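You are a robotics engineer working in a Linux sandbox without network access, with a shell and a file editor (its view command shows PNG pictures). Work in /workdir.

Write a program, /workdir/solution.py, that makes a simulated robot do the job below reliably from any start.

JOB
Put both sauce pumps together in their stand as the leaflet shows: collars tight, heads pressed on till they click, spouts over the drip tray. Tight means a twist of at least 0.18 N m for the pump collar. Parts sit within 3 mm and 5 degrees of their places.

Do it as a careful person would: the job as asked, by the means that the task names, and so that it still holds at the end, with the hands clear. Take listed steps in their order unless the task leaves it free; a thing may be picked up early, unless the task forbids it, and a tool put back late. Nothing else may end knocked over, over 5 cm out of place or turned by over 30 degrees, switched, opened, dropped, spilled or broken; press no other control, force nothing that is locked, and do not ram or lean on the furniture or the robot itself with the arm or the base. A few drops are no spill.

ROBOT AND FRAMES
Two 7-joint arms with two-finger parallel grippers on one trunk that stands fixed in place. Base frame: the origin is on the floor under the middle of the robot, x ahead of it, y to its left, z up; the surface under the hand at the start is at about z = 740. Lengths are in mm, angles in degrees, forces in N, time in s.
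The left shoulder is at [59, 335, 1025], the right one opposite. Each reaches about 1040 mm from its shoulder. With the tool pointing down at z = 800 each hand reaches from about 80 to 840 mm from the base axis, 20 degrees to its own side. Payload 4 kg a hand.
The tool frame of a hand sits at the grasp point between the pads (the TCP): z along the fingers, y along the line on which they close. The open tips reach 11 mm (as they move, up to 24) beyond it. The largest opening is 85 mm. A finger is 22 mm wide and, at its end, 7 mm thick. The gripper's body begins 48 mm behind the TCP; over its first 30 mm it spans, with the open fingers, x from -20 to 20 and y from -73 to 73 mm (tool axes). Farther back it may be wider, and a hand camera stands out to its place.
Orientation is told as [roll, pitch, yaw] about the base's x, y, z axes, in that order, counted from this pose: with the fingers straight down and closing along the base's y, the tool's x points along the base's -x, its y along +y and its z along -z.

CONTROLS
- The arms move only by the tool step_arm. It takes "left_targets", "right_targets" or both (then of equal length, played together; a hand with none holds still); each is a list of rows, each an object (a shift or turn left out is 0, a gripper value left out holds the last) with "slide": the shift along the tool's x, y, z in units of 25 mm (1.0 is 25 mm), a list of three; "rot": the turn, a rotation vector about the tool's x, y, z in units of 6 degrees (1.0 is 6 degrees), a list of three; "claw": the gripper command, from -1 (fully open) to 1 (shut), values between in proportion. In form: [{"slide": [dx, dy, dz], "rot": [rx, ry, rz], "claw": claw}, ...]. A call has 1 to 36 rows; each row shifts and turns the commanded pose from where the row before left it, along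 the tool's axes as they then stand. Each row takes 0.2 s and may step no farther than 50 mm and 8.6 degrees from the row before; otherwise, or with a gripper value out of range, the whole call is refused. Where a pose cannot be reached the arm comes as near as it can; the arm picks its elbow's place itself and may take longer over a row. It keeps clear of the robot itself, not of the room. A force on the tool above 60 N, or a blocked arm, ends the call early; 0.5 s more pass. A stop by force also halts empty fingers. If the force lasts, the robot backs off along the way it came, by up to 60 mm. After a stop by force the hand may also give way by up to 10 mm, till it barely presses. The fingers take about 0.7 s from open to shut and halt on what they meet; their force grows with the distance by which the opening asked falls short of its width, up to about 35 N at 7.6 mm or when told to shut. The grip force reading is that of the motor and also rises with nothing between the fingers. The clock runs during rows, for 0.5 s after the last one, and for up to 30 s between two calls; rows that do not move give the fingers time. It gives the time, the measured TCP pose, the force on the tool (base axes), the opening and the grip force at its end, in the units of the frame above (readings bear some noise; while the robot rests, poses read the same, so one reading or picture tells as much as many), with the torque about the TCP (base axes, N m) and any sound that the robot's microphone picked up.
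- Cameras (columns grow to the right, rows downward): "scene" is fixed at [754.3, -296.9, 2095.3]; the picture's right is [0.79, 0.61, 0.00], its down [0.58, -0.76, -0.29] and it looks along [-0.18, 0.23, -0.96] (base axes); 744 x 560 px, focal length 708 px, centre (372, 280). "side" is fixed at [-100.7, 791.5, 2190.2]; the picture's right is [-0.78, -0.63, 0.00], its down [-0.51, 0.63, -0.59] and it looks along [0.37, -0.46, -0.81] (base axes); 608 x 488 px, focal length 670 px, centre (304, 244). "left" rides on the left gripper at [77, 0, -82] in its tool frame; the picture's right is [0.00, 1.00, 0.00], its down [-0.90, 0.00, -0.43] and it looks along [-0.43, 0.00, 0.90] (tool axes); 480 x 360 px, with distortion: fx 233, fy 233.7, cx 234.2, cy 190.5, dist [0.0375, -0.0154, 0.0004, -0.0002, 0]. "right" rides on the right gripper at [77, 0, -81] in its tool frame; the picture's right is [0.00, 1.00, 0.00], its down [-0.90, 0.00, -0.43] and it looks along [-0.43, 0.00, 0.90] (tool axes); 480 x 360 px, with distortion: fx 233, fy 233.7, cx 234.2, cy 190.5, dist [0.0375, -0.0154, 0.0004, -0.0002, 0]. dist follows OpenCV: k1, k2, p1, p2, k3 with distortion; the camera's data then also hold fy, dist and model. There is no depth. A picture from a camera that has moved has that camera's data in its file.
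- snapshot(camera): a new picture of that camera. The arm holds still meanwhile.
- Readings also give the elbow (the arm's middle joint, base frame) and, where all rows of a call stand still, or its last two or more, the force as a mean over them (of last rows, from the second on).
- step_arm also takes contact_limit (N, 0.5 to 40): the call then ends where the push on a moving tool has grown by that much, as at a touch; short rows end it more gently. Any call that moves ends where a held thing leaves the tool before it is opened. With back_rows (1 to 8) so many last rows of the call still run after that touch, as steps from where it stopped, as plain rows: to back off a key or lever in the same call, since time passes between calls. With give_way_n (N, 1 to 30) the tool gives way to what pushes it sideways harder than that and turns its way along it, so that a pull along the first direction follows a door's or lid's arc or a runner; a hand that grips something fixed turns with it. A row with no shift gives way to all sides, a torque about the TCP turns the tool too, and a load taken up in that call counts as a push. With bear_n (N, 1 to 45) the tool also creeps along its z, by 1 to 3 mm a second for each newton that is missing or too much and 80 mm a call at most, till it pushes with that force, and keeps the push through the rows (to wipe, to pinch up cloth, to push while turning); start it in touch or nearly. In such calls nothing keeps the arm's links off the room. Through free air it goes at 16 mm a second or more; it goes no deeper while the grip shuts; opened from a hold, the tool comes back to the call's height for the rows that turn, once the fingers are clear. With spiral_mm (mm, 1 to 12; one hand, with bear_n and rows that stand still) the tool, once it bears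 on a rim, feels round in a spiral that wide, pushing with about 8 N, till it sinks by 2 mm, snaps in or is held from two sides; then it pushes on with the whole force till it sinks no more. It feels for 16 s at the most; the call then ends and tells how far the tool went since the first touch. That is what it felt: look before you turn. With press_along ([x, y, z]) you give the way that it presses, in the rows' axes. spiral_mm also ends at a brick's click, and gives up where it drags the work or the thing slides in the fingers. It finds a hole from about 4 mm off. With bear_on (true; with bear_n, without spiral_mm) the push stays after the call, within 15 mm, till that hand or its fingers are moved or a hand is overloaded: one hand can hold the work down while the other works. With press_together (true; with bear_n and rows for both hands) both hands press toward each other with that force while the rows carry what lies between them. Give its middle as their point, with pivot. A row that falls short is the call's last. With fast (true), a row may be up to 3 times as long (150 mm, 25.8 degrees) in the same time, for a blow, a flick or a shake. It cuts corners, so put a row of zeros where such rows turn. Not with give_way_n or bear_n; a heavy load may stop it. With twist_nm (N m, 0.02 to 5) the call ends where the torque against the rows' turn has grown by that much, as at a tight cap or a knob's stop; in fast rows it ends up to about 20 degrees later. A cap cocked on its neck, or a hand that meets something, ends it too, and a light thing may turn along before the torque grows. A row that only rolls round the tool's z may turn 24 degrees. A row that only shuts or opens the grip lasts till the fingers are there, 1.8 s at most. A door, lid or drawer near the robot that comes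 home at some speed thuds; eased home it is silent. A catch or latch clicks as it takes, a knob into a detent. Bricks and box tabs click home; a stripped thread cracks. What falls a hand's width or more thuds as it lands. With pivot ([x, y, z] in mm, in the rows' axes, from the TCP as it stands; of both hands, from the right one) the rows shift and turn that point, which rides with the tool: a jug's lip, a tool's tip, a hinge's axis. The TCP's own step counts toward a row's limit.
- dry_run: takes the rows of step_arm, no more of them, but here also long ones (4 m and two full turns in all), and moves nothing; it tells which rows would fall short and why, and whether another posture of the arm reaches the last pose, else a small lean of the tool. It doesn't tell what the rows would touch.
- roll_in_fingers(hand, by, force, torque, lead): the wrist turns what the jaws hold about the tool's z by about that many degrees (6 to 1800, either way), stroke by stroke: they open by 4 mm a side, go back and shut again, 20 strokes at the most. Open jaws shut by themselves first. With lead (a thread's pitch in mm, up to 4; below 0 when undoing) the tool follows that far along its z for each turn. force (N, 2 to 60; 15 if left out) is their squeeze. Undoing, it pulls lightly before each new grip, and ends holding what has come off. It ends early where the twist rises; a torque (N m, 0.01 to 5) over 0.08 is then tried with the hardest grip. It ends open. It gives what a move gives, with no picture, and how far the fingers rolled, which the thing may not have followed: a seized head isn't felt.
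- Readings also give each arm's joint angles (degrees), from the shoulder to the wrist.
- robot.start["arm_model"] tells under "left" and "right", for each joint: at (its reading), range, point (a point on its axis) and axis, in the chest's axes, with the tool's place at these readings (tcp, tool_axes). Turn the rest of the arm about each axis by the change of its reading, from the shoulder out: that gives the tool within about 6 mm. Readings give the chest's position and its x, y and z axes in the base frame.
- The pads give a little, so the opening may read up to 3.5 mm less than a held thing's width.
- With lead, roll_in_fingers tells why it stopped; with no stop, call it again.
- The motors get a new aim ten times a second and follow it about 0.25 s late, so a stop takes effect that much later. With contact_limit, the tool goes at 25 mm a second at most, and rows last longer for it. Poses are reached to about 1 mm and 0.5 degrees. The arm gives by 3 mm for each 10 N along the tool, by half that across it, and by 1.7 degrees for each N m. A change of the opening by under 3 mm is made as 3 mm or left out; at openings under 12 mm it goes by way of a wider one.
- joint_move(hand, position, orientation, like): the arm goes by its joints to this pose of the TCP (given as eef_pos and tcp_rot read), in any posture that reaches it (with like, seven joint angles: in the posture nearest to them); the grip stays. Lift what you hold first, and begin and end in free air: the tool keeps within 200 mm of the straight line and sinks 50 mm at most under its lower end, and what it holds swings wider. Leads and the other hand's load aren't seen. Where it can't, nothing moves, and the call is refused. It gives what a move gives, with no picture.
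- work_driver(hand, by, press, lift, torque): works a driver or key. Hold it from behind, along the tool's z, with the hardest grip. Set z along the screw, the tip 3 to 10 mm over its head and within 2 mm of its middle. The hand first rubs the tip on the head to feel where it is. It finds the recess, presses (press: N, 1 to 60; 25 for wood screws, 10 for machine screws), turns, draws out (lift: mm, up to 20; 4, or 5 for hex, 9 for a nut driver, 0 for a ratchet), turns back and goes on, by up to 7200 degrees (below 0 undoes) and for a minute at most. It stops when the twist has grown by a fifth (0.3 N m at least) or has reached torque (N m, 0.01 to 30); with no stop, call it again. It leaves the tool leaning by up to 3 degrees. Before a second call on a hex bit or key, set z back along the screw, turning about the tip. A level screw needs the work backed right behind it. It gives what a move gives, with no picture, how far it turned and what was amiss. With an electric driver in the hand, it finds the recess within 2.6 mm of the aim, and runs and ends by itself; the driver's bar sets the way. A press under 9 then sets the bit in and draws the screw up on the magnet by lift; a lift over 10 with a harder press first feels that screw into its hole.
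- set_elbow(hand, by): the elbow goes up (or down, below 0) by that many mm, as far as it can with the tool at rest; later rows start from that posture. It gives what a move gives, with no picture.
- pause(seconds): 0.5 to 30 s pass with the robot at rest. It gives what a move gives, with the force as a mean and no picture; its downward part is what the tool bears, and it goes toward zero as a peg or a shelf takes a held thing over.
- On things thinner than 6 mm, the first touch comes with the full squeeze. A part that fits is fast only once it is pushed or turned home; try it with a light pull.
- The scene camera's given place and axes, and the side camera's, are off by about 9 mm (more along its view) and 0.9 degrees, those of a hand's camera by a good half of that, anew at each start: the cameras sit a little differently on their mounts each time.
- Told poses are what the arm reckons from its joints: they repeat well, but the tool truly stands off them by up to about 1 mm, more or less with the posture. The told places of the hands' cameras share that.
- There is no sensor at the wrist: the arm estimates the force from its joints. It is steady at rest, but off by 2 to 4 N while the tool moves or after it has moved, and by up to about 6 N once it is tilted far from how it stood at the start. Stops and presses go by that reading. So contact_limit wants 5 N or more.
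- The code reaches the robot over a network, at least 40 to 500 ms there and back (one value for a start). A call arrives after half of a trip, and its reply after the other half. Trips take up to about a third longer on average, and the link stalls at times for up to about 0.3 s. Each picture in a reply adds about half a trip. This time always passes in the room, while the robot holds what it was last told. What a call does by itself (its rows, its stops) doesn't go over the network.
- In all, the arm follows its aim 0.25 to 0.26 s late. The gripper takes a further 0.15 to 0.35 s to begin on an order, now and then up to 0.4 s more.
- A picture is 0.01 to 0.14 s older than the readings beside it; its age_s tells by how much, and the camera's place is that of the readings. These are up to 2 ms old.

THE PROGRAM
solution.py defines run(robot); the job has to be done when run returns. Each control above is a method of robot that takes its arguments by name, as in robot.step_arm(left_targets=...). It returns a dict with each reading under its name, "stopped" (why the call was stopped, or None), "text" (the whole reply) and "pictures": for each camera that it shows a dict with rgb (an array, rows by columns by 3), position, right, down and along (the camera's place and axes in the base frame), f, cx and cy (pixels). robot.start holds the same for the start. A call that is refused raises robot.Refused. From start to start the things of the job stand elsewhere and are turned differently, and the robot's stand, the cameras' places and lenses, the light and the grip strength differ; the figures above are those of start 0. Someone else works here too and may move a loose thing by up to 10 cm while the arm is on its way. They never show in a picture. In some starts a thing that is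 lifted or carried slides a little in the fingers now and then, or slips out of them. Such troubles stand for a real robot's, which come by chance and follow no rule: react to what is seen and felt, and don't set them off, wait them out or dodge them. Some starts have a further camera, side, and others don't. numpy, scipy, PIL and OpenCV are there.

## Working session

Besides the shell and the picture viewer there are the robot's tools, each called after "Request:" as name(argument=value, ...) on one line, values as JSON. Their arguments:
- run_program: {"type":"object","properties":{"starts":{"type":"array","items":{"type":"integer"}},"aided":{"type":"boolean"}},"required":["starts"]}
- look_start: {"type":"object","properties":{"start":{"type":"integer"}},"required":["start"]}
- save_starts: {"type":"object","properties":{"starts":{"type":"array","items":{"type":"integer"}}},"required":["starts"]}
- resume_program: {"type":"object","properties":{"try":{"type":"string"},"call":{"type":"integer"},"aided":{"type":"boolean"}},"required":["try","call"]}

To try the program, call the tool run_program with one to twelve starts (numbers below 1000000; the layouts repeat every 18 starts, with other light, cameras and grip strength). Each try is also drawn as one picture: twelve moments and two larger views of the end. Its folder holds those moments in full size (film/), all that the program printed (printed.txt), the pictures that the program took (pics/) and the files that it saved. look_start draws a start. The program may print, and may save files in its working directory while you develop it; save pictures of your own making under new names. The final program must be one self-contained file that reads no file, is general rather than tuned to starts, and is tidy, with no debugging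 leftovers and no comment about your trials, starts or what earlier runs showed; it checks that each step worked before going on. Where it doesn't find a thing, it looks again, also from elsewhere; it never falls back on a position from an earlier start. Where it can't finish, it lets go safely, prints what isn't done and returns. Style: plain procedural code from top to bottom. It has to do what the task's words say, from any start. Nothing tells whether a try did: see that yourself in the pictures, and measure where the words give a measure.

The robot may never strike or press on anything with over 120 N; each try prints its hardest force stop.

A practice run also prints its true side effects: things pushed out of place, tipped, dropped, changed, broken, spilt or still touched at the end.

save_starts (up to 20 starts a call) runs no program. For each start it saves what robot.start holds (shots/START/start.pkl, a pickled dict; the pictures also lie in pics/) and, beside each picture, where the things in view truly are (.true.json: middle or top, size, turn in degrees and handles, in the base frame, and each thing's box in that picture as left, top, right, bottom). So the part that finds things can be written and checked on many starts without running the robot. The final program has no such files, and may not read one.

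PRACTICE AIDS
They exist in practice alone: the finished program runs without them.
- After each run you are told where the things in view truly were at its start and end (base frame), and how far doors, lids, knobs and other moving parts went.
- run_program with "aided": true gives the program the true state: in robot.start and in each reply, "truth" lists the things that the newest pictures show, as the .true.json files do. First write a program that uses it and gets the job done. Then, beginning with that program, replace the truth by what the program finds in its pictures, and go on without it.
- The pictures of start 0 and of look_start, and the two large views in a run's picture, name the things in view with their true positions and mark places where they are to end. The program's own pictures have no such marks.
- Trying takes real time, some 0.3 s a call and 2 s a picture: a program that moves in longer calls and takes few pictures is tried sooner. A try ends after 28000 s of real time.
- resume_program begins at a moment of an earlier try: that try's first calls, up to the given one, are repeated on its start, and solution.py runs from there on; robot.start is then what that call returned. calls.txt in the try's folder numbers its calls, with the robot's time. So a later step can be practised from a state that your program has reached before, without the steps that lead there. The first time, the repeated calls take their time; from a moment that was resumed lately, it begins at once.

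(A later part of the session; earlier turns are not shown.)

```bash
cd /workdir; cat src/a_base.py src/b_arm.py
```

```text
"""Assembles the two sauce pumps in their stand, in the order of the leaflet.

Parts are found and measured by fitting their outlines to pictures of the hand cameras.
Lengths are in mm, angles in degrees; a pose is a 4 x 4 matrix in the base frame.
"""
import itertools

import cv2
import numpy as np
from scipy.spatial import cKDTree
from scipy.spatial.transform import Rotation

X, Y, Z = np.eye(3)
inv = np.linalg.inv
norm = np.linalg.norm

HANDS = ('left', 'right')
SIDE = {'left': 1, 'right': -1}
OTHER = {'left': 'right', 'right': 'left'}
TABLE = 740.0


class GiveUp(Exception):
    pass


# ---------------------------------------------------------------- poses

def unit(v):
    return v / (norm(v, axis=-1, keepdims=True) + 1e-12)


def shift(x=0.0, y=0.0, z=0.0):
    T = np.eye(4)
    T[:3, 3] = x, y, z
    return T


def turn(axis, degrees):
    T = np.eye(4)
    T[:3, :3] = cv2.Rodrigues(np.radians(degrees) * np.asarray(axis, float))[0]
    return T


def frame(x_axis, z_axis, origin):
    T = shift(*origin)
    T[:3, :3] = np.stack([x_axis, np.cross(z_axis, x_axis), z_axis], 1)
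    return T


def nudge(d):
    """The pose of a small motion: three shifts, then a rotation vector in degrees."""
    return shift(*d[:3]) @ turn(d[3:], 1)


def motion(T):
    """The inverse of nudge."""
    return np.r_[T[:3, 3], Rotation.from_matrix(T[:3, :3]).as_rotvec(degrees=True)]


def apply(T, points):
    return points @ T[:3, :3].T + T[:3, 3]


def angle(a, b):
    return np.degrees(np.arccos(np.clip((unit(a) * unit(b)).sum(-1), -1, 1)))


def lattice(*ranges):
    return np.array(list(itertools.product(*ranges)), float)


DOWN = turn(Y, 180)

# ---------------------------------------------------------------- arms

robot = None
reading = {}    # the newest readings
aim = {}        # the pose that each hand has been told to take
replies = []    # the text of every reply
bias = {hand: np.eye(4) for hand in HANDS}      # how each arm stands off its told poses


def call(name, **arguments):
    reading.update(getattr(robot, name)(**arguments))
    replies.append(reading['text'])
    return reading


def tool(hand):
    T = shift(*reading[hand + '_eef_pos'])
    T[:3, :3] = Rotation.from_euler('xyz', reading[hand + '_tcp_rot'], degrees=True).as_matrix()
    return bias[hand] @ T @ DOWN


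def forearm(hand, point, along):
    """Wrist, stretch of the arm and direction of the forearm, with the elbow up."""
    shoulder = np.array([59, 335 * SIDE[hand], 1025])
    wrist = point - 309.5 * along
    stretch = norm(wrist - shoulder, axis=-1, keepdims=True)
    out = (wrist - shoulder) / stretch
    ahead = np.minimum((421 ** 2 - 314.5 ** 2 + stretch ** 2) / (2 * stretch), 420)
    elbow = shoulder + ahead * out + np.sqrt(421 ** 2 - ahead ** 2) * unit(Z - out[..., 2:] * out)
    return wrist, stretch[..., 0], unit(wrist - elbow)


def wrist_roll(hand, T):
    direction = forearm(hand, T[..., :3, 3], T[..., :3, 2])[2]
    x, y = (direction * T[..., :3, 0]).sum(-1), (direction * T[..., :3, 1]).sum(-1)
    return (90 - np.degrees(np.arctan2(-x, y))) % 360 - 180


def pose_with_roll(hand, point, along, roll):
    hinge = unit(np.cross(forearm(hand, point, along)[2], along))
    return frame(hinge, along, point) @ turn(Z, roll + 90)


def rows_through(start, poses, step=40.0, swing=8.0):
    rows = []
    for goal in poses:
        d = motion(inv(start) @ goal)
        count = int(max(1, np.ceil(norm(d[:3]) / step), np.ceil(norm(d[3:]) / swing)))
        for i in range(count):
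            slide = d[:3] @ turn(d[3:], i / count)[:3, :3] / count
            rows.append({'slide': (slide / 25).tolist(), 'rot': (d[3:] / count / 6).tolist()})
        start = goal
    return rows


def move(hand, *poses, step=40.0, **options):
    """Goes through the poses on straight lines; returns why the arm stopped early, or None."""
    rows = rows_through(aim[hand], poses, step) + [{}]
    for i in range(0, len(rows), 36):
        stopped = call('step_arm', **{hand + '_targets': rows[i:i + 36]}, **options)['stopped']
        if stopped:
            break
    error = motion(inv(poses[-1]) @ tool(hand))
    if stopped or 'bear_n' in options or norm(error[:3]) > 3 or norm(error[3:]) > 2:
        aim[hand] = tool(hand)
    else:
        aim[hand] = poses[-1] @ nudge(0.3 * error)
    return stopped


def set_fingers(hand, width):
    call('step_arm', **{hand + '_targets': [{'claw': float(np.clip(1 - 2 * width / 85, -1, 1))}, {}]})
    return reading[hand + '_width']


def sweep(hand, start, goal, roll=None):
    """Poses on the straight way to a goal, turning the way round that the wrist allows; roll is its angle at the start."""
    rolls = wrist_roll(hand, start), wrist_roll(hand, goal)
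    if roll is not None:
        rolls = rolls[0] + 360 * round((roll - rolls[0]) / 360), rolls[1]
    count = int(1 + max(norm(goal[:3, 3] - start[:3, 3]) / 34, abs(rolls[1] - rolls[0]) / 6.5,
                        angle(start[:3, 2], goal[:3, 2]) / 5))
    return [pose_with_roll(hand, start[:3, 3] * (1 - t) + goal[:3, 3] * t,
                           unit(start[:3, 2] * (1 - t) + goal[:3, 2] * t), rolls[0] * (1 - t) + rolls[1] * t)
            for t in np.arange(1, count + 1) / count]


def strain(hand, T):
    """How near each of the poses lies to the limits of the arm; infinite beyond them."""
    _, stretch, direction = forearm(hand, T[..., :3, 3], T[..., :3, 2])
    bend, roll = angle(direction, T[..., :3, 2]), abs(wrist_roll(hand, T))
    over = np.array([(stretch - 680) / 25, (bend - 85) / 10, (35 - bend) / 12, (roll - 100) / 25])
    within = (280 < stretch) & (stretch < 728) & (bend < 106) & (roll < 160)
    return np.where(within, (over.clip(0) ** 2).sum(0) + roll / 200, np.inf)


def in_reach(hand, poses):
    rows = rows_through(aim[hand], poses, 5000, 360)
    try:
        return 'fall short' not in robot.dry_run(**{hand + '_targets': rows})['text']
    except robot.Refused:
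        return False


def keep_elbow_up(hand):
    T = tool(hand)
    wrist, _, direction = forearm(hand, T[:3, 3], T[:3, 2])
    off = np.array(reading[hand + '_elbow']) - (wrist - 314.5 * direction)
    if norm(off) > 70 or off[1] * SIDE[hand] > 40:
        call('set_elbow', hand=hand, by=max(-off[2], 0) + 10)
        aim[hand] = tool(hand)
```

```bash
cd /workdir; cat src/c_shape.py src/d_see.py
```

```text
# ---------------------------------------------------------------- shapes

def box(width, depth, bottom, top, x=0.0, y=0.0, edges='tbs', hole=None):
    """A solid; edges names those that show in pictures: top, bottom, sides."""
    return dict(T=shift(x, y, (bottom + top) / 2), half=np.array([width, depth, top - bottom]) / 2,
                round=False, edges=edges, hole=hole)


def rod(radius, bottom, top, x=0.0, y=0.0, edges='tbs', hole=None):
    return dict(box(2 * radius, 2 * radius, bottom, top, x, y, edges, hole), round=True)


def pipe(radius, start, end):
    start, end = np.array(start, float), np.array(end, float)
    return dict(rod(radius, 0, norm(end - start), edges='s'), T=frame(X, unit(end - start), (start + end) / 2))


def rectangle(width, depth, z, x, y):
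    return box(width, depth, z, z, x, y, 't')


def line(a, b, gap):
    count = max(2, int(norm(b - a) / gap))
    return a + np.outer(np.arange(count) + 0.5, b - a) / count, np.tile(unit(b - a), (count, 1))


def creases(solid, gap):
    """Points on the sharp edges of a solid, with the directions of these edges."""
    a, b, c = solid['half']
    levels = [z for z, name in ((c, 't'), (-c, 'b')) if name in solid['edges']]
    pieces = []
    if solid['round']:
        t = np.linspace(0, 2 * np.pi, max(12, int(2 * np.pi * a / gap)), endpoint=False)
        ring = np.c_[np.cos(t), np.sin(t), 0 * t]
        pieces += [(a * ring + z * Z, np.cross(Z, ring)) for z in levels]
    else:
        corners = np.array([[a, b, 0], [-a, b, 0], [-a, -b, 0], [a, -b, 0]])
        for i, corner in enumerate(corners):
            pieces += [line(corner + z * Z, corners[i - 1] + z * Z, gap) for z in levels]
            if 's' in solid['edges']:
                pieces.append(line(corner - c * Z, corner + c * Z, gap))
    return [(apply(solid['T'], p), t @ solid['T'][:3, :3].T) for p, t in pieces]


def filling(solid, gap, inset):
    """A lattice of points through a solid, kept back from its outer faces by inset."""
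    half = np.maximum(solid['half'] - inset, 0)
    steps = [np.linspace(-h, h, 1 + int(np.ceil(2 * h / gap))) for h in half]
    points = np.stack(np.meshgrid(*steps), -1).reshape(-1, 3)
    if solid['round']:
        points[:, :2] *= (abs(points[:, :2]).max(1) / (norm(points[:, :2], axis=1) + 1e-9))[:, None]
    points = apply(solid['T'], points)
    if solid['hole']:
        hole = solid['hole']
        local = abs(apply(inv(hole['T']), points)) / (hole['half'] + 1e-6)
        across = norm(local[:, :2], axis=1) if hole['round'] else local[:, :2].max(1)
        points = points[(across >= 1) | (local[:, 2] > 1)]
    return points


def spread(points, count=60):
    """So many of the points, each as far as can be from those before it."""
    chosen, distance = [0], np.inf
    while len(chosen) < count:
        distance = np.minimum(distance, norm(points - points[chosen[-1]], axis=1))
        chosen.append(distance.argmax())
    return points[chosen]


def shape(solids, gap=2.0, ball=False):
    holes = [s['hole'] or box(0, 0, 0, 0) for s in solids]
    pieces = [piece for s in solids for q in (s, s['hole']) if q for piece in creases(q, gap)]
    both = solids + holes
    inside = np.vstack([filling(s, max(3, s['half'].max() / 12), 2) for s in solids])
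    whole = np.vstack([filling(s, max(5, s['half'].max() / 7), 0) for s in solids])
    return dict(solids=solids, gap=gap, ball=ball, creases=pieces,
                into=inv(np.array([s['T'] for s in both])), half=np.array([s['half'] for s in both]),
                round=np.array([s['round'] for s in both]),
                inside=spread(inside), bulk=whole, middle=whole.mean(0),
                corners=np.vstack([apply(s['T'], s['half'] * lattice(*[(-1, 1)] * 3)) for s in solids]))


def hidden(model, points, eye):
    """Which points the model hides from the eye; both are given in the model's frame."""
    count = len(model['solids'])
    half = (model['half'] + np.repeat([-0.08, 0.08], count)[:, None]).clip(0)[:, None]
    p = points @ model['into'][:, :3, :3].transpose(0, 2, 1) + model['into'][:, None, :3, 3]
    d = (model['into'][:, :3, :3] @ eye + model['into'][:, :3, 3])[:, None] - p + 1e-9
    near, far = -p / d - half / abs(d), -p / d + half / abs(d)
    a = d[..., 0] ** 2 + d[..., 1] ** 2
    b = (p[..., 0] * d[..., 0] + p[..., 1] * d[..., 1]) / a
    root = np.sqrt((b * b - (p[..., 0] ** 2 + p[..., 1] ** 2 - half[..., 0] ** 2) / a).clip(0))
    circle = model['round'][:, None]
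    enter = np.maximum(np.where(circle, -b - root, np.maximum(near[..., 0], near[..., 1])), near[..., 2]).clip(0)
    leave = np.minimum(np.where(circle, -b + root, np.minimum(far[..., 0], far[..., 1])), far[..., 2]).clip(None, 1)
    in_hole = np.minimum(leave[:count], leave[count:]) - np.maximum(enter[:count], enter[count:])
    return (leave[:count] - enter[:count] - in_hole.clip(0) > 1e-4).any(0)


def clearance(model, points):
    """How far each of the points, given in the model's frame, lies outside it; holes count as filled."""
    count = len(model['solids'])
    p = abs(points @ model['into'][:count, :3, :3].transpose(0, 2, 1) + model['into'][:count, None, :3, 3])
    p[model['round'][:count], :, :2] = norm(p[model['round'][:count], :, :2], axis=2, keepdims=True) * [1, 0]
    p -= model['half'][:count, None]
    return (norm(p.clip(0), axis=2) + p.max(2).clip(None, 0)).min(0)


def outline(model, eye):
    """The model's edges as the eye sees them: points and directions."""
    if model['ball']:
        along = unit(eye)
        facing = frame(unit(np.cross(along, X + 0.01 * Y)), along, (0, 0, 0))
        return creases(dict(rod(7, 0, 0, edges='t'), T=facing), 1.5)[0]
    pieces = list(model['creases'])
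    for solid, into in zip(model['solids'], model['into']):
        if solid['round'] and 's' in solid['edges']:
            radius, _, half = solid['half']
            x, y, _ = apply(into, eye)
            for sign in (1, -1):
                t = np.arctan2(y, x) + sign * np.arccos(min(1, radius / np.hypot(x, y)))
                ends = apply(solid['T'], np.array([[radius * np.cos(t), radius * np.sin(t), z] for z in (-half, half)]))
                pieces.append(line(*ends, model['gap']))
    points, directions = (np.vstack(column) for column in zip(*pieces))
    seen = ~hidden(model, points, eye)
    return points[seen], directions[seen]


def fingertip(width):
    """How far the fingers reach beyond the TCP."""
    return np.sqrt(57.5 ** 2 - (np.clip(width, 0, 86) / 2 - 5.5) ** 2) - 33


def gripper(shut, opened):
    """The space that the hand takes while its fingers go between two openings; the first nine boxes show in its pictures."""
    tip, inner, outer = fingertip(shut), shut / 2, opened / 2
    back = fingertip(opened)
    fingers = [box(across, outer + out - inner + inward, rear, front, y=side * (outer + out + inner - inward) / 2)
               for across, inward, out, rear, front in ((22, 0, 7, back - 7, tip), (22, 0, 13, back - 38, tip - 7),
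                                                        (39, np.clip(inner - 7, 0, 8), 15, back - 55, tip - 38),
                                                        (27, 0, 31, back - 68, tip - 44))
               for side in (1, -1)]
    return fingers + [box(39, 2 * min(outer + 48, 73), -95, back - 68), box(76, 88, -150, -85),
                      box(26, 60, -120, -76, x=-45), box(62, 34, -112, -73, x=69),
                      box(135, 100, -180, -143, x=18), box(104, 104, -370, -150)]


POCKET_X, POCKET_Y, TRAY_Y = 48.0, 37.2, -53.8
JAR = shape([box(54, 74, 0, 78, hole=box(48.7, 69.5, 3, 78))], 3)
SHAPE = {
    'stand': shape([box(181, 163.6, 0, 8.3, edges='t'), rectangle(155.3, 46.5, 12.2, 0, TRAY_Y),
                    box(159.3, 51.4, 8.3, 12.2, 0, TRAY_Y, '', box(151.4, 42.7, 8.3, 12.2, 0, TRAY_Y, 'b'))] +
                   [s for x in (-POCKET_X, POCKET_X) for s in (
                       box(66.1, 86, 8.3, 45, x, POCKET_Y, hole=box(56.2, 76, 8.3, 45, x, POCKET_Y, 'b')),
                       rectangle(59.7, 79.5, 45, x, POCKET_Y), rectangle(65.1, 16.9, 8.4, x, -16.9))], 4),
    'strawberry jar': JAR,
    'chocolate jar': JAR,
    'lid': shape([box(47, 67, 0, 6), box(58, 78, 6, 8.3, edges='tb'), rod(15.6, 8.3, 24, hole=rod(12, 0, 24))]),
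    'barrel': shape([rod(10.9, 0, 85), rod(15, 85, 93, hole=rod(8.7, 85, 93, edges='t'))]),
    'ball': shape([rod(6, -5, 5, edges='')], ball=True),
    'plunger': shape([rod(6.4, 0, 13), rod(5.8, 13, 62.8, edges='s'), rod(13.5, 62.8, 66.5),
                      rod(5.6, 66.5, 91), rod(4, 91, 102)]),
    'collar': shape([rod(21, 0, 26.6, hole=rod(7, 0, 26.6, edges='t'))]),
    'head': shape([rod(11.7, 0, 22), rod(17, 22, 26.3), pipe(3.8, (0, -11.7, 17), (0, -83.6, 14.3)),
                   pipe(3.8, (0, -83.6, 14.3), (0, -85.5, 4.2))]),
    'tray': shape([box(149.3, 39.8, 0, 17)], 3),
}
for hand in HANDS:
    out = 65 * SIDE[hand]
    SHAPE[hand + ' mat'] = shape([box(328, 207, 0, 10, edges='t'), rod(9, 10, 14, 15, -out, 't', rod(6, 10, 14, 15, -out, 't')),
                                  rod(16, 10, 38, 15, out, 'ts', rod(12, 10, 38, 15, out, 't')),
                                  rod(12.5, 10, 38, 15, 0, 'ts', rod(8, 10, 38, 15, 0, 't'))], 3)

# ---------------------------------------------------------------- pictures

mount = {}      # each hand camera's pose in its tool frame


def make_view(picture, hand, tool_pose, width):
    K = np.array([[picture['f'], 0, picture['cx']], [0, picture.get('fy', picture['f']), picture['cy']], [0, 0, 1]])
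    rgb = np.asarray(picture['rgb'], np.uint8)
    maps = cv2.initUndistortRectifyMap(K, np.array(picture.get('dist', np.zeros(5)), float), None, K,
                                       rgb.shape[1::-1], cv2.CV_32FC1)
    rgb = cv2.remap(rgb, *maps, cv2.INTER_CUBIC, borderMode=cv2.BORDER_REPLICATE)
    smooth = cv2.GaussianBlur(rgb.astype(np.float32), (0, 0), 0.6)
    mixed = smooth @ np.array([[0.33, 0.8, 0.4], [0.34, -0.8, 0.4], [0.33, 0, -0.8]], np.float32)
    gx, gy = cv2.Scharr(mixed, -1, 1, 0, scale=1 / 32), cv2.Scharr(mixed, -1, 0, 1, scale=1 / 32)
    tensor = np.dstack([(gx * gx).sum(2), (gx * gy).sum(2), (gy * gy).sum(2)])
    tensor /= (cv2.GaussianBlur(smooth.mean(2), (0, 0), 8)[..., None] + 30) ** 2
    told = shift(*picture['position'])
    told[:3, :3] = Rotation.from_matrix(np.array([picture[k] for k in ('right', 'down', 'along')]).T).as_matrix()
    mount.setdefault(hand, inv(tool_pose) @ told)
    lines = np.dstack([tensor[..., 0] - tensor[..., 2], 2 * tensor[..., 1]])
    lines = cv2.GaussianBlur(lines / (norm(lines, axis=2, keepdims=True) + 0.03 ** 2), (0, 0), 1.0)
    return dict(hand=hand, K=K, own=np.eye(4), tool=tool_pose, rgb=rgb, tensor=tensor, lines=lines,
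                fingers=shape(gripper(width, width + 1)[:9], 1000))


def camera(view):
    return view['tool'] @ mount[view['hand']] @ view['own']


def project(view, points):
    """Pixels of points given in the camera's frame."""
    K = view['K']
    return points[..., :2] / np.maximum(points[..., 2:], 1) * [K[0, 0], K[1, 1]] + K[:2, 2]


def sample(image, pixels, how=cv2.INTER_LINEAR):
    return cv2.remap(image, pixels.astype(np.float32), None, how)


def body(kind, pose):
    return dict(kind=kind, T=pose, edges=0)


def middle(thing):
    return apply(thing['T'], SHAPE[thing['kind']]['middle'])


def bulk(thing):
    return apply(thing['T'], SHAPE[thing['kind']]['bulk'])


def visible_edges(view, thing, others=()):
    """The thing's edge points that the view shows: in its own frame, as pixels, and their normals there."""
    cam = camera(view)
    relative = inv(cam) @ thing['T']
    points, directions = outline(SHAPE[thing['kind']], inv(relative)[:3, 3])
    pixels = project(view, apply(relative, points))
    keep = (pixels > 4).all(1) & (pixels < np.array(view['rgb'].shape[1::-1]) - 5).all(1)
    covers = [(view['fingers'], view['tool'])] + [(SHAPE[o['kind']], o['T']) for o in others if o is not thing]
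    for model, pose in covers:
        if keep.any():
            keep[keep] = ~hidden(model, apply(inv(pose) @ thing['T'], points[keep]), apply(inv(pose), cam[:3, 3]))
    keep = np.flatnonzero(keep)
    keep = keep[np.sort(np.unique(np.rint(pixels[keep] / 1.4) @ [1, 1000], return_index=True)[1])]
    points, pixels = points[keep], pixels[keep]
    along = unit(project(view, apply(relative, points + 0.1 * directions[keep])) - pixels)
    return points, pixels, along[:, ::-1] * [1, -1]


def match_edges(view, pixels, normals, blur):
    """For each pixel, how far along its normal the picture has an edge, and how surely."""
    steps = np.arange(-int(3 * blur + 2), int(3 * blur + 2) + 0.1, 0.5)
    J = sample(view['tensor'], pixels[:, None] + steps[:, None] * normals[:, None], cv2.INTER_CUBIC)
    nx, ny = normals[:, :1], normals[:, 1:]
    across = J[..., 0] * nx ** 2 + 2 * J[..., 1] * nx * ny + J[..., 2] * ny ** 2
    strength = (across - 4 * (J[..., 0] + J[..., 2] - across)).clip(0)[:, 1:-1]
    g = np.sqrt(across.clip(1e-9))
    a, b, c = g[:, :-2], g[:, 1:-1], g[:, 2:]
    peak = (b > a) & (b >= c)
    place = steps[1:-1] + np.where(peak, 0.25 * (a - c) / np.minimum(a - 2 * b + c, -1e-9), 0)
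    weight = peak * strength / (strength + 0.02 ** 2) * np.exp(-0.5 * (place / blur) ** 2)
    total = weight.sum(1)
    return (weight * place).sum(1) / (total + 1e-9), total


def edge_equations(view, thing, others, blur):
    """Pixel errors of a thing's edges, their weights, and how they change as the thing or the camera moves."""
    points, pixels, normals = visible_edges(view, thing, others)
    if len(points) < 5:
        return np.zeros(0), np.zeros(0), np.zeros((0, 6)), np.zeros((0, 6))
    errors, sureness = match_edges(view, pixels, normals, blur)
    relative = inv(camera(view)) @ thing['T']
    seen = apply(relative, points)
    g = normals * view['K'].diagonal()[:2] / seen[:, 2:]
    g = np.c_[g, -(g * seen[:, :2]).sum(1) / seen[:, 2]]
    h = g @ relative[:3, :3]
    return (errors, sureness, np.c_[h, np.radians(np.cross(points, h))], -np.c_[g, np.radians(np.cross(seen, g))])


def fit(thing, views, blurs, slack, others=(), home=None, about=None):
    """Moves a thing onto its edges in the views and returns the share of its outline that they bear out.

    slack tells how far (mm and degrees, in the frame about) it is expected to lie from the pose home.
    """
    home = thing['T'] if home is None else home
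    M = inv(shift(*middle(thing)) if about is None else about) @ thing['T']
    carry = np.block([[M[:3, :3], np.radians(np.cross(M[:3, 3], M[:3, :3], axisb=0).T)], [np.zeros((3, 3)), M[:3, :3]]])
    prior = carry.T @ np.diag(1 / np.array(slack, float) ** 2) @ carry
    support = 0.0
    for blur in blurs:
        errors, sureness, J, _ = (np.concatenate(c) for c in zip(*(edge_equations(v, thing, others, blur) for v in views)))
        if len(errors) < 8:
            return 0.0
        weights = sureness / (sureness + 0.15) / (0.6 + 0.3 * blur) ** 2
        pull = J.T @ (weights * errors) + prior @ motion(inv(thing['T']) @ home)
        thing['T'] = thing['T'] @ nudge(np.linalg.solve(J.T @ (J * weights[:, None]) + prior, pull))
        support, thing['edges'] = np.minimum(sureness, 1).mean(), len(errors)
    return support


def shifted_pixels(view, points, shifts):
    """Pixels (shift, point) of points in the base frame under each of the shifts."""
    into = view['K'] @ inv(camera(view))[:3]
    a, b = (points @ into[:, :3].T + into[:, 3]).astype(np.float32), (shifts @ into[:, :3].T).astype(np.float32)
    depth = np.maximum(a[:, 2] + b[:, 2:], 1)
    return cv2.merge([(a[:, i] + b[:, i:i + 1]) / depth for i in (0, 1)])


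def edge_scores(thing, views, shifts, others=(), most=70):
    """How well the thing's edges lie along those of the views, under each of the shifts."""
    total, count = np.zeros(len(shifts)), 20
    for view in views:
        points, _, normals = visible_edges(view, thing, others)
        if len(points) > 5:
            every = 1 + len(points) // most
            points, (nx, ny) = points[::every], normals[::every].T
            lines = sample(view['lines'], shifted_pixels(view, apply(thing['T'], points), shifts))
            total += lines.reshape(len(shifts), -1) @ np.c_[nx * nx - ny * ny, 2 * nx * ny].ravel().astype(np.float32)
            count += len(points)
    return total / count


def calibrate(views, stand):
    """Fits the stand together with the cameras' mounts, the arms' biases and each view's own small error."""
    homes = [stand['T']] + [mount[hand] for hand in HANDS] + [np.eye(4)] * (2 + len(views))
    poses = homes[:5] + [view['own'] for view in views]
    told = [view['tool'] for view in views]
    slacks = [(20, 20, 0.5, 0.2, 0.2, 5)] + [(4, 4, 8, 0.4, 0.4, 0.4)] * 2 + [(1, 1, 0.5, 0.01, 0.01, 0.01)] * 2
    prior = 1 / np.ravel(slacks + [(0.4, 0.4, 0.4, 0.06, 0.06, 0.06)] * len(views)) ** 2
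    for blur in (1, 1, 1, 0.7, 0.7, 0.7):
        A = np.diag(prior)
        b = prior * np.concatenate([motion(inv(pose) @ home) for pose, home in zip(poses, homes)])
        for i, view in enumerate(views, 5):
            errors, sureness, by_stand, by_camera = edge_equations(view, stand, (), blur)
            weights = sureness / (sureness + 0.15) / (1 + 0.5 * blur) ** 2
            J = np.c_[by_stand, by_camera, -by_stand[:, :3] @ stand['T'][:3, :3].T, 0 * by_stand[:, 3:], by_camera]
            side = HANDS.index(view['hand'])
            at = (6 * np.array([[0], [1 + side], [3 + side], [i]]) + np.arange(6)).ravel()
            A[np.ix_(at, at)] += J.T @ (J * weights[:, None])
            b[at] += J.T @ (weights * errors)
        poses = [pose @ nudge(d) for pose, d in zip(poses, np.linalg.solve(A, b).reshape(-1, 6))]
        stand['T'] = poses[0]
        mount.update(zip(HANDS, poses[1:3]))
        bias.update(zip(HANDS, poses[3:5]))
        for view, T, own in zip(views, told, poses[5:]):
            view.update(tool=bias[view['hand']] @ T, own=own)


def spot(stand, view):
    """Where a view that may be well off its told place shows the stand: the support and the pose."""
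    shifts = lattice(np.arange(-24, 25, 2), np.arange(-24, 25, 2), np.arange(-10, 11, 5))
    tries = []
    for yaw in (-2, 0, 2):
        seen = body('stand', stand['T'] @ turn(Z, yaw))
        seen['T'] = shift(*shifts[edge_scores(seen, [view], shifts, most=200).argmax()]) @ seen['T']
        tries.append((fit(seen, [view], (2, 1.5, 1.5, 1, 1, 1, 0.7, 0.7), (5, 5, 5, 0.6, 0.6, 2)), seen['T']))
    return max(tries, key=lambda t: t[0])
```

```bash
cd /workdir; cat src/e_find.py
```

```text
# ---------------------------------------------------------------- colours

# Each material's red against green, blue against green and brightness, as logarithms and
# relative to the wood of the table; then the spreads of the three.
PAINTS = {
    'wood': [(0, 0, 0, 0.04, 0.07, 0.4)],
    'mat': [(-0.32, 0.38, 0, 0.022, 0.022, 0.45)],
    'grey': [(-0.235, 0.335, -0.3, 0.022, 0.025, 0.9), (-0.235, 0.33, -1.7, 0.06, 0.06, 0.5)],
    'cream': [(-0.21, 0.28, 0.25, 0.025, 0.03, 0.45)],
    'red': [(1.3, 0.35, -1.9, 0.45, 0.25, 0.7), (0.3, 0.33, -0.7, 0.3, 0.07, 0.5)],
    'brown': [(0.33, -0.08, -1.5, 0.14, 0.12, 0.6), (-0.03, 0.2, -0.8, 0.1, 0.07, 0.4)],
    'blue': [(-0.75, 0.85, -0.5, 0.22, 0.2, 0.5)],
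}
wood = {}       # the table's colour in each camera
backdrop = []   # views of the table with the parts left out


def balance_white(view):
    light = np.log(view['rgb'][:230:2, ::2].reshape(-1, 3) + 4.0)
    red, green, blue = light.T
    light = light[(red - green > 0.1) & (green - blue > 0.25) & (green > 3.6)]
    wood[view['hand']] = np.median(light - light[:, 1:2], 0) + np.median(light[:, 1])


def leave_out(view, solids):
    """Marks the pixels of these solids, given by their corners in the base frame, as showing nothing."""
    free = np.ones_like(paints(view)['any'])
    for corners in apply(inv(camera(view)), solids).reshape(-1, 8, 3):
        if corners[:, 2].max() > 20:
            cv2.fillConvexPoly(free, cv2.convexHull(np.int32(project(view, corners) / 2)), 0)
    return dict(view, paints={name: free * share for name, share in paints(view).items()})


def paints(view):
    """For each material, how likely each pixel shows it (at half size); 'any' is 0 where the hand is in the way."""
    if 'paints' not in view:
        light = np.log(cv2.pyrDown(view['rgb'].astype(np.float32)) + 4) - wood[view['hand']]
        tint = light @ np.array([[1, 0, 0], [-1, -1, 1], [0, 1, 0]])
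        likely = {name: sum((1 + (((tint - row[:3]) / row[3:]) ** 2).sum(2) / 4) ** -4 / np.prod(row[3:]) for row in rows)
                  for name, rows in PAINTS.items()}
        share = {name: (p / sum(likely.values())).astype(np.float32) for name, p in likely.items()}
        share.update(any=np.ones_like(share['red']), ground=share['wood'] + share['mat'],
                     pale=share['grey'] + share['cream'] + 0.4 * share['brown'])
        share['any'][:3] = 0
        view['paints'] = {name: share[name] * share['any'] for name in ('any', 'ground', 'mat', 'red', 'brown', 'blue', 'pale')}
        view.update(leave_out(view, apply(view['tool'], view['fingers']['corners'])))
    return view['paints']


def paint_share(views, paint, points, shifts):
    """For each shift and point, the share of the views that show this material there."""
    found, seen = np.zeros((len(shifts), len(points)), np.float32), 0.2
    for view in views:
        pixels = shifted_pixels(view, points, shifts) / 2
        found = found + sample(paints(view)[paint], pixels)
        seen = seen + sample(paints(view)['any'], pixels)
    return found / seen


# ---------------------------------------------------------------- finding things

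# Each kind's material, the turn about its z that changes nothing, and the ways it can lie (turns about x and y).
KINDS = {
    'stand': ('pale', 360, [(0, 0)]),
    'left mat': ('mat', 360, [(0, 0)]),
    'right mat': ('mat', 360, [(0, 0)]),
    'strawberry jar': ('red', 180, [(0, 0), (90, 0), (0, 90), (180, 0)]),
    'chocolate jar': ('brown', 180, [(0, 0), (90, 0), (0, 90), (180, 0)]),
    'tray': ('pale', 180, [(0, 0), (90, 0), (180, 0)]),
    'lid': ('pale', 180, [(0, 0), (180, 0)]),
    'head': ('pale', 360, [(0, 0), (180, 0), (0, 76), (0, -76)]),
    'barrel': ('pale', 0, [(0, 0), (87, 0), (180, 0)]),
    'collar': ('pale', 0, [(0, 0), (90, 0), (180, 0)]),
    'plunger': ('pale', 0, [(0, 0), (84, 0)]),
    'ball': ('blue', 0, [(0, 0)]),
}
FLAT = ('stand', 'left mat', 'right mat')
things = []     # all that has been found, the stand first; a part that is in its place has 'placed'
BLURS = (1.5, 1.5, 1, 1, 0.7, 0.7)
FLUSH = (2, 2, 0.05, 0.02, 0.02, 2)     # the slack of a thing whose height is known and that stands straight
CELL, CORNER, FAR_CORNER = 5.0, np.array([180, -570, TABLE + 5]), (870, 540)    # the grid over the table


def resting(kind, rest):
    """The pose of a thing that lies in this way with its middle over the origin."""
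    thing = body(kind, turn(X, rest[0]) @ turn(Y, rest[1]))
    return shift(*-middle(thing)[:2], -bulk(thing)[:, 2].min()) @ thing['T']


def surroundings(thing):
    """Points within a thing, and points just beside it as seen from above."""
    inside = apply(thing['T'], SHAPE[thing['kind']]['inside'])
    points = np.vstack([bulk(thing)[::3] + 11 * turn(Z, a)[:3, 0] for a in range(0, 360, 45)])
    points = points[cKDTree(bulk(thing)[:, :2]).query(points[:, :2])[0] > 8]
    return inside, spread(points)


def guesses(kind, rest, volume, count):
    """The poses at which the form of a kind best fills a volume of its material."""
    found = []
    margin = 44
    padded = np.pad(volume, ((0, 0), (margin, margin), (margin, margin)))
    layers, rows, columns = volume.shape
    pose = resting(kind, rest)
    inside, beside = surroundings(body(kind, pose))
    period = KINDS[kind][1] if rest[0] % 180 == rest[1] == 0 else 360
    radius = min(norm(inside[:, :2], axis=1).max(), 110)
    yaws = np.linspace(0, period, 1 + int(np.radians(period) * radius / 7), endpoint=False)
    for yaw in range(-10, 11, 2) if 'mat' in kind else yaws:
        score = np.zeros((rows, columns), np.float32)
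        for points, weight in ((inside, 1 / 60), (beside, -0.6 / 60)):
            cells = np.rint(apply(turn(Z, yaw), points) / CELL).astype(int) + [margin, margin, 0]
            score += weight * sum(padded[min(k, layers - 1), i:i + rows, j:j + columns] for i, j, k in cells)
        for i, j in np.argwhere((score >= cv2.dilate(score, np.ones((5, 5)))) & (score > max(0.15, 0.4 * score.max()))):
            found.append((score[i, j], shift(*CORNER + CELL * np.array([i, j, 0])) @ turn(Z, yaw) @ pose))
    kept, forms = [], []
    for _, pose in sorted(found, key=lambda f: -f[0])[:30 * count]:
        form = apply(pose, SHAPE[kind]['inside'])
        if len(kept) < count and all(norm(form - other, axis=1).mean() > 13 for other in forms):
            kept.append(body(kind, pose))
            forms.append(form)
    return kept


def showing(views, thing, most=4):
    """The views that show the thing best."""
    points = apply(thing['T'], SHAPE[thing['kind']]['inside'])
    shares = [sample(paints(v)['any'], shifted_pixels(v, points, np.zeros((1, 3))) / 2).mean() for v in views]
    worth = [share / norm(camera(v)[:3, 3] - points.mean(0)) for share, v in zip(shares, views)]
    return [views[i] for i in np.argsort(worth)[::-1][:most] if shares[i] > 0.3]


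def colour_match(thing, views):
    inside, beside = (paint_share(views, KINDS[thing['kind']][0], p, np.zeros((1, 3))).mean() for p in surroundings(thing))
    return inside - 0.5 * beside


def overlap(thing, others):
    """Whether the thing would lie within one of the others or within the table."""
    points = apply(thing['T'], SHAPE[thing['kind']]['inside'])
    return points[:, 2].min() < TABLE - 4 or any(
        (clearance(SHAPE[o['kind']], apply(inv(o['T']), points)) < 0).mean() > 0.35 for o in others if o is not thing)


def turned(thing, rotation):
    """The thing turned about its middle by a rotation vector of the base frame."""
    return body(thing['kind'], shift(*middle(thing)) @ turn(rotation, 1) @ shift(*-middle(thing)) @ thing['T'])


def on_table(T):
    return frame(unit(T[:3, 0] * [1, 1, 0]), Z, (T[0, 3], T[1, 3], TABLE))


def ground(points):
    """The height of the table, or of a mat or the stand's base on it, under each of the points."""
    heights = np.full(len(points), TABLE)
    for thing in things:
        if thing['kind'] in FLAT:
            half = SHAPE[thing['kind']]['half'][0]
            heights[(abs(apply(inv(thing['T']), points)[:, :2]) < half[:2]).all(1)] = TABLE + 2 * half[2]
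    return heights


def fit_loose(thing, views, slack, others):
    """Fits a loose thing. Where it can, it rests on the table or a mat, and level unless it lies across a mat's edge."""
    kind, support = thing['kind'], fit(thing, views, BLURS, slack, others)
    up = thing['T'][2, :3]
    level = turned(thing, np.degrees(np.cross(thing['T'][:3, :3] @ np.rint(up), Z)))
    heights, under = bulk(level)[:, 2] - bulk(level)[:, 2].min(), ground(bulk(level))
    base = under.min() if kind == 'head' else ground(middle(level)[None])
    flat = (abs(up).max() if KINDS[kind][1] == 180 else abs(up[2])) > 0.99 and (base + heights + 1 > under).all()
    rested = level if flat and kind != 'ball' else body(kind, thing['T'])
    feet = middle(rested) + lattice((-7, 0, 7), (-7, 0, 7), [-7]) if kind == 'ball' else bulk(rested)
    height = min(feet[:, 2] - ground(feet), key=abs if kind == 'ball' else None)
    ray = middle(rested) - camera(views[0])[:3, 3]
    if abs(height) < 9:
        rested['T'] = shift(*-height * ray / ray[2]) @ rested['T']
        resting_support = fit(rested, views, BLURS[1:], FLUSH if flat else (2, 2, 0.1, 1, 1, 2), others)
        if resting_support > support - 0.15:
            thing.update(rested)
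            return resting_support
    return support - 0.1


def neighbours(thing, reach):
    return [t for t in things if t is not thing and norm(middle(t) - middle(thing)) < reach]


def settle(tries, views, reach=9):
    """Of rough poses of a thing, the one that the views bear out best after a fit."""
    shifts = lattice(np.linspace(-reach, reach, 11), np.linspace(-reach, reach, 11), (-5, 0, 5))
    ranked = []
    for thing in tries:
        scores = edge_scores(thing, showing(views, thing), shifts)
        ranked.append((scores.max(), body(thing['kind'], shift(*shifts[scores.argmax()]) @ thing['T'])))
    best = dict(score=0, edges=0)
    for _, thing in sorted(ranked, key=lambda r: -r[0])[:4]:
        seen_in, near = showing(views, thing), neighbours(thing, 150)
        if not seen_in:
            continue
        if thing['kind'] in FLAT:
            support = fit(thing, seen_in, BLURS, (4, 4, 0.3, 0.05, 0.05, 4), near, on_table(thing['T']))
        else:
            support = fit_loose(thing, seen_in, (4, 4, 4, 4, 4, 4), near)
        before = paint_share(backdrop, KINDS[thing['kind']][0], surroundings(thing)[0], np.zeros((1, 3))).mean()
        thing['score'] = 0 if overlap(thing, near) else support + 0.3 * colour_match(thing, seen_in) - 0.5 * before
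        best = max(best, thing, key=lambda t: t['score'])
    return best


def wobbles(thing, size):
    """The thing turned both ways and, unless it always lies flat, tilted to six sides."""
    if thing['kind'] in FLAT:
        return [turned(thing, a * Z) for a in np.linspace(-size, size, 10) / 3]
    return [turned(thing, size * axis) for axis in [turn(Z, a)[:3, 0] for a in range(0, 360, 60)] + [Z / 2, -Z / 2]]


def polish(best, views):
    for _ in range(3):
        better = settle(wobbles(best, 7), views, 6) if best['score'] else best
        if better['score'] < best['score'] + 0.03:
            break
        best = better
    return best


def disc(size):
    return cv2.getStructuringElement(cv2.MORPH_ELLIPSE, (size, size))


def paint_volume(views, paint, layers=22):
    """The share of a material in a grid over the table: layers, then x, then y."""
    rows, columns = (np.arange(a, b, CELL) for a, b in zip(CORNER, FAR_CORNER))
    shifts = lattice(CORNER[2] + CELL * np.arange(layers), rows, [0])[:, [1, 2, 0]]
    return paint_share(views, paint, lattice([0], columns, [0]), shifts).reshape(layers, len(rows), -1)


def footprints(shape_of_map):
    """A map of the table with 1 where a known thing stands."""
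    covered = np.zeros(shape_of_map, np.uint8)
    for other in things:
        if 'mat' not in other['kind']:
            cv2.fillConvexPoly(covered, cv2.convexHull(np.int32(np.rint((bulk(other) - CORNER)[:, 1::-1] / CELL))), 1)
    return covered


def table_edges(views):
    """The grid cells of the table's near, right and left edges."""
    bare = paint_volume(views, 'ground', 1)[0] > 0.6
    near = np.argmax(bare.mean(1) > 0.4)
    across = np.flatnonzero(np.convolve(bare[near:near + 80].mean(0) > 0.4, np.ones(7), 'same') > 3.5)
    return near, across[0], across[-1]


def clutter_map(views):
    """Where something big that is no part of the job stands on the table."""
    bare = np.max([paint_volume([v], 'ground', 1)[0] for v in views], 0) > 0.5
    covered = np.uint8(~bare & (cv2.dilate(footprints(bare.shape), disc(5)) == 0))
    return covered & cv2.dilate(cv2.morphologyEx(covered, cv2.MORPH_OPEN, disc(19)), disc(11))


def search(kind, volume, views, belief):
    """The best find of a kind; belief (up to 1) tells how likely it is to lie otherwise than upright."""
    def worth(thing):
        return thing['score'] and max(thing['score'] - 0.45, 0.001) * thing['edges'] ** 0.5 * (1 if thing['T'][2, 2] > 0.7 else belief)

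    volume = volume * (1 - footprints(volume.shape[1:]))
    if 'mat' in kind:
        volume *= SIDE[kind.split()[0]] * np.arange(CORNER[1], FAR_CORNER[1], CELL) > 0
    upright, *fallen = KINDS[kind][2]
    tries = guesses(kind, upright, volume, 6 if kind in FLAT else 40)
    best = settle(tries, views)
    if best['score'] < 0.8 and kind != 'ball':
        tilted = [t for thing in tries[:8] for t in wobbles(thing, 22 if kind == 'collar' else 13)]
        best = max(best, settle(tilted, views), key=worth)
    best = polish(best, views)
    for rest in fallen:
        if best['score'] - 0.45 < 0.6 * belief:
            best = max(best, polish(settle(guesses(kind, rest, volume, 10), views), views), key=worth)
    return best
```

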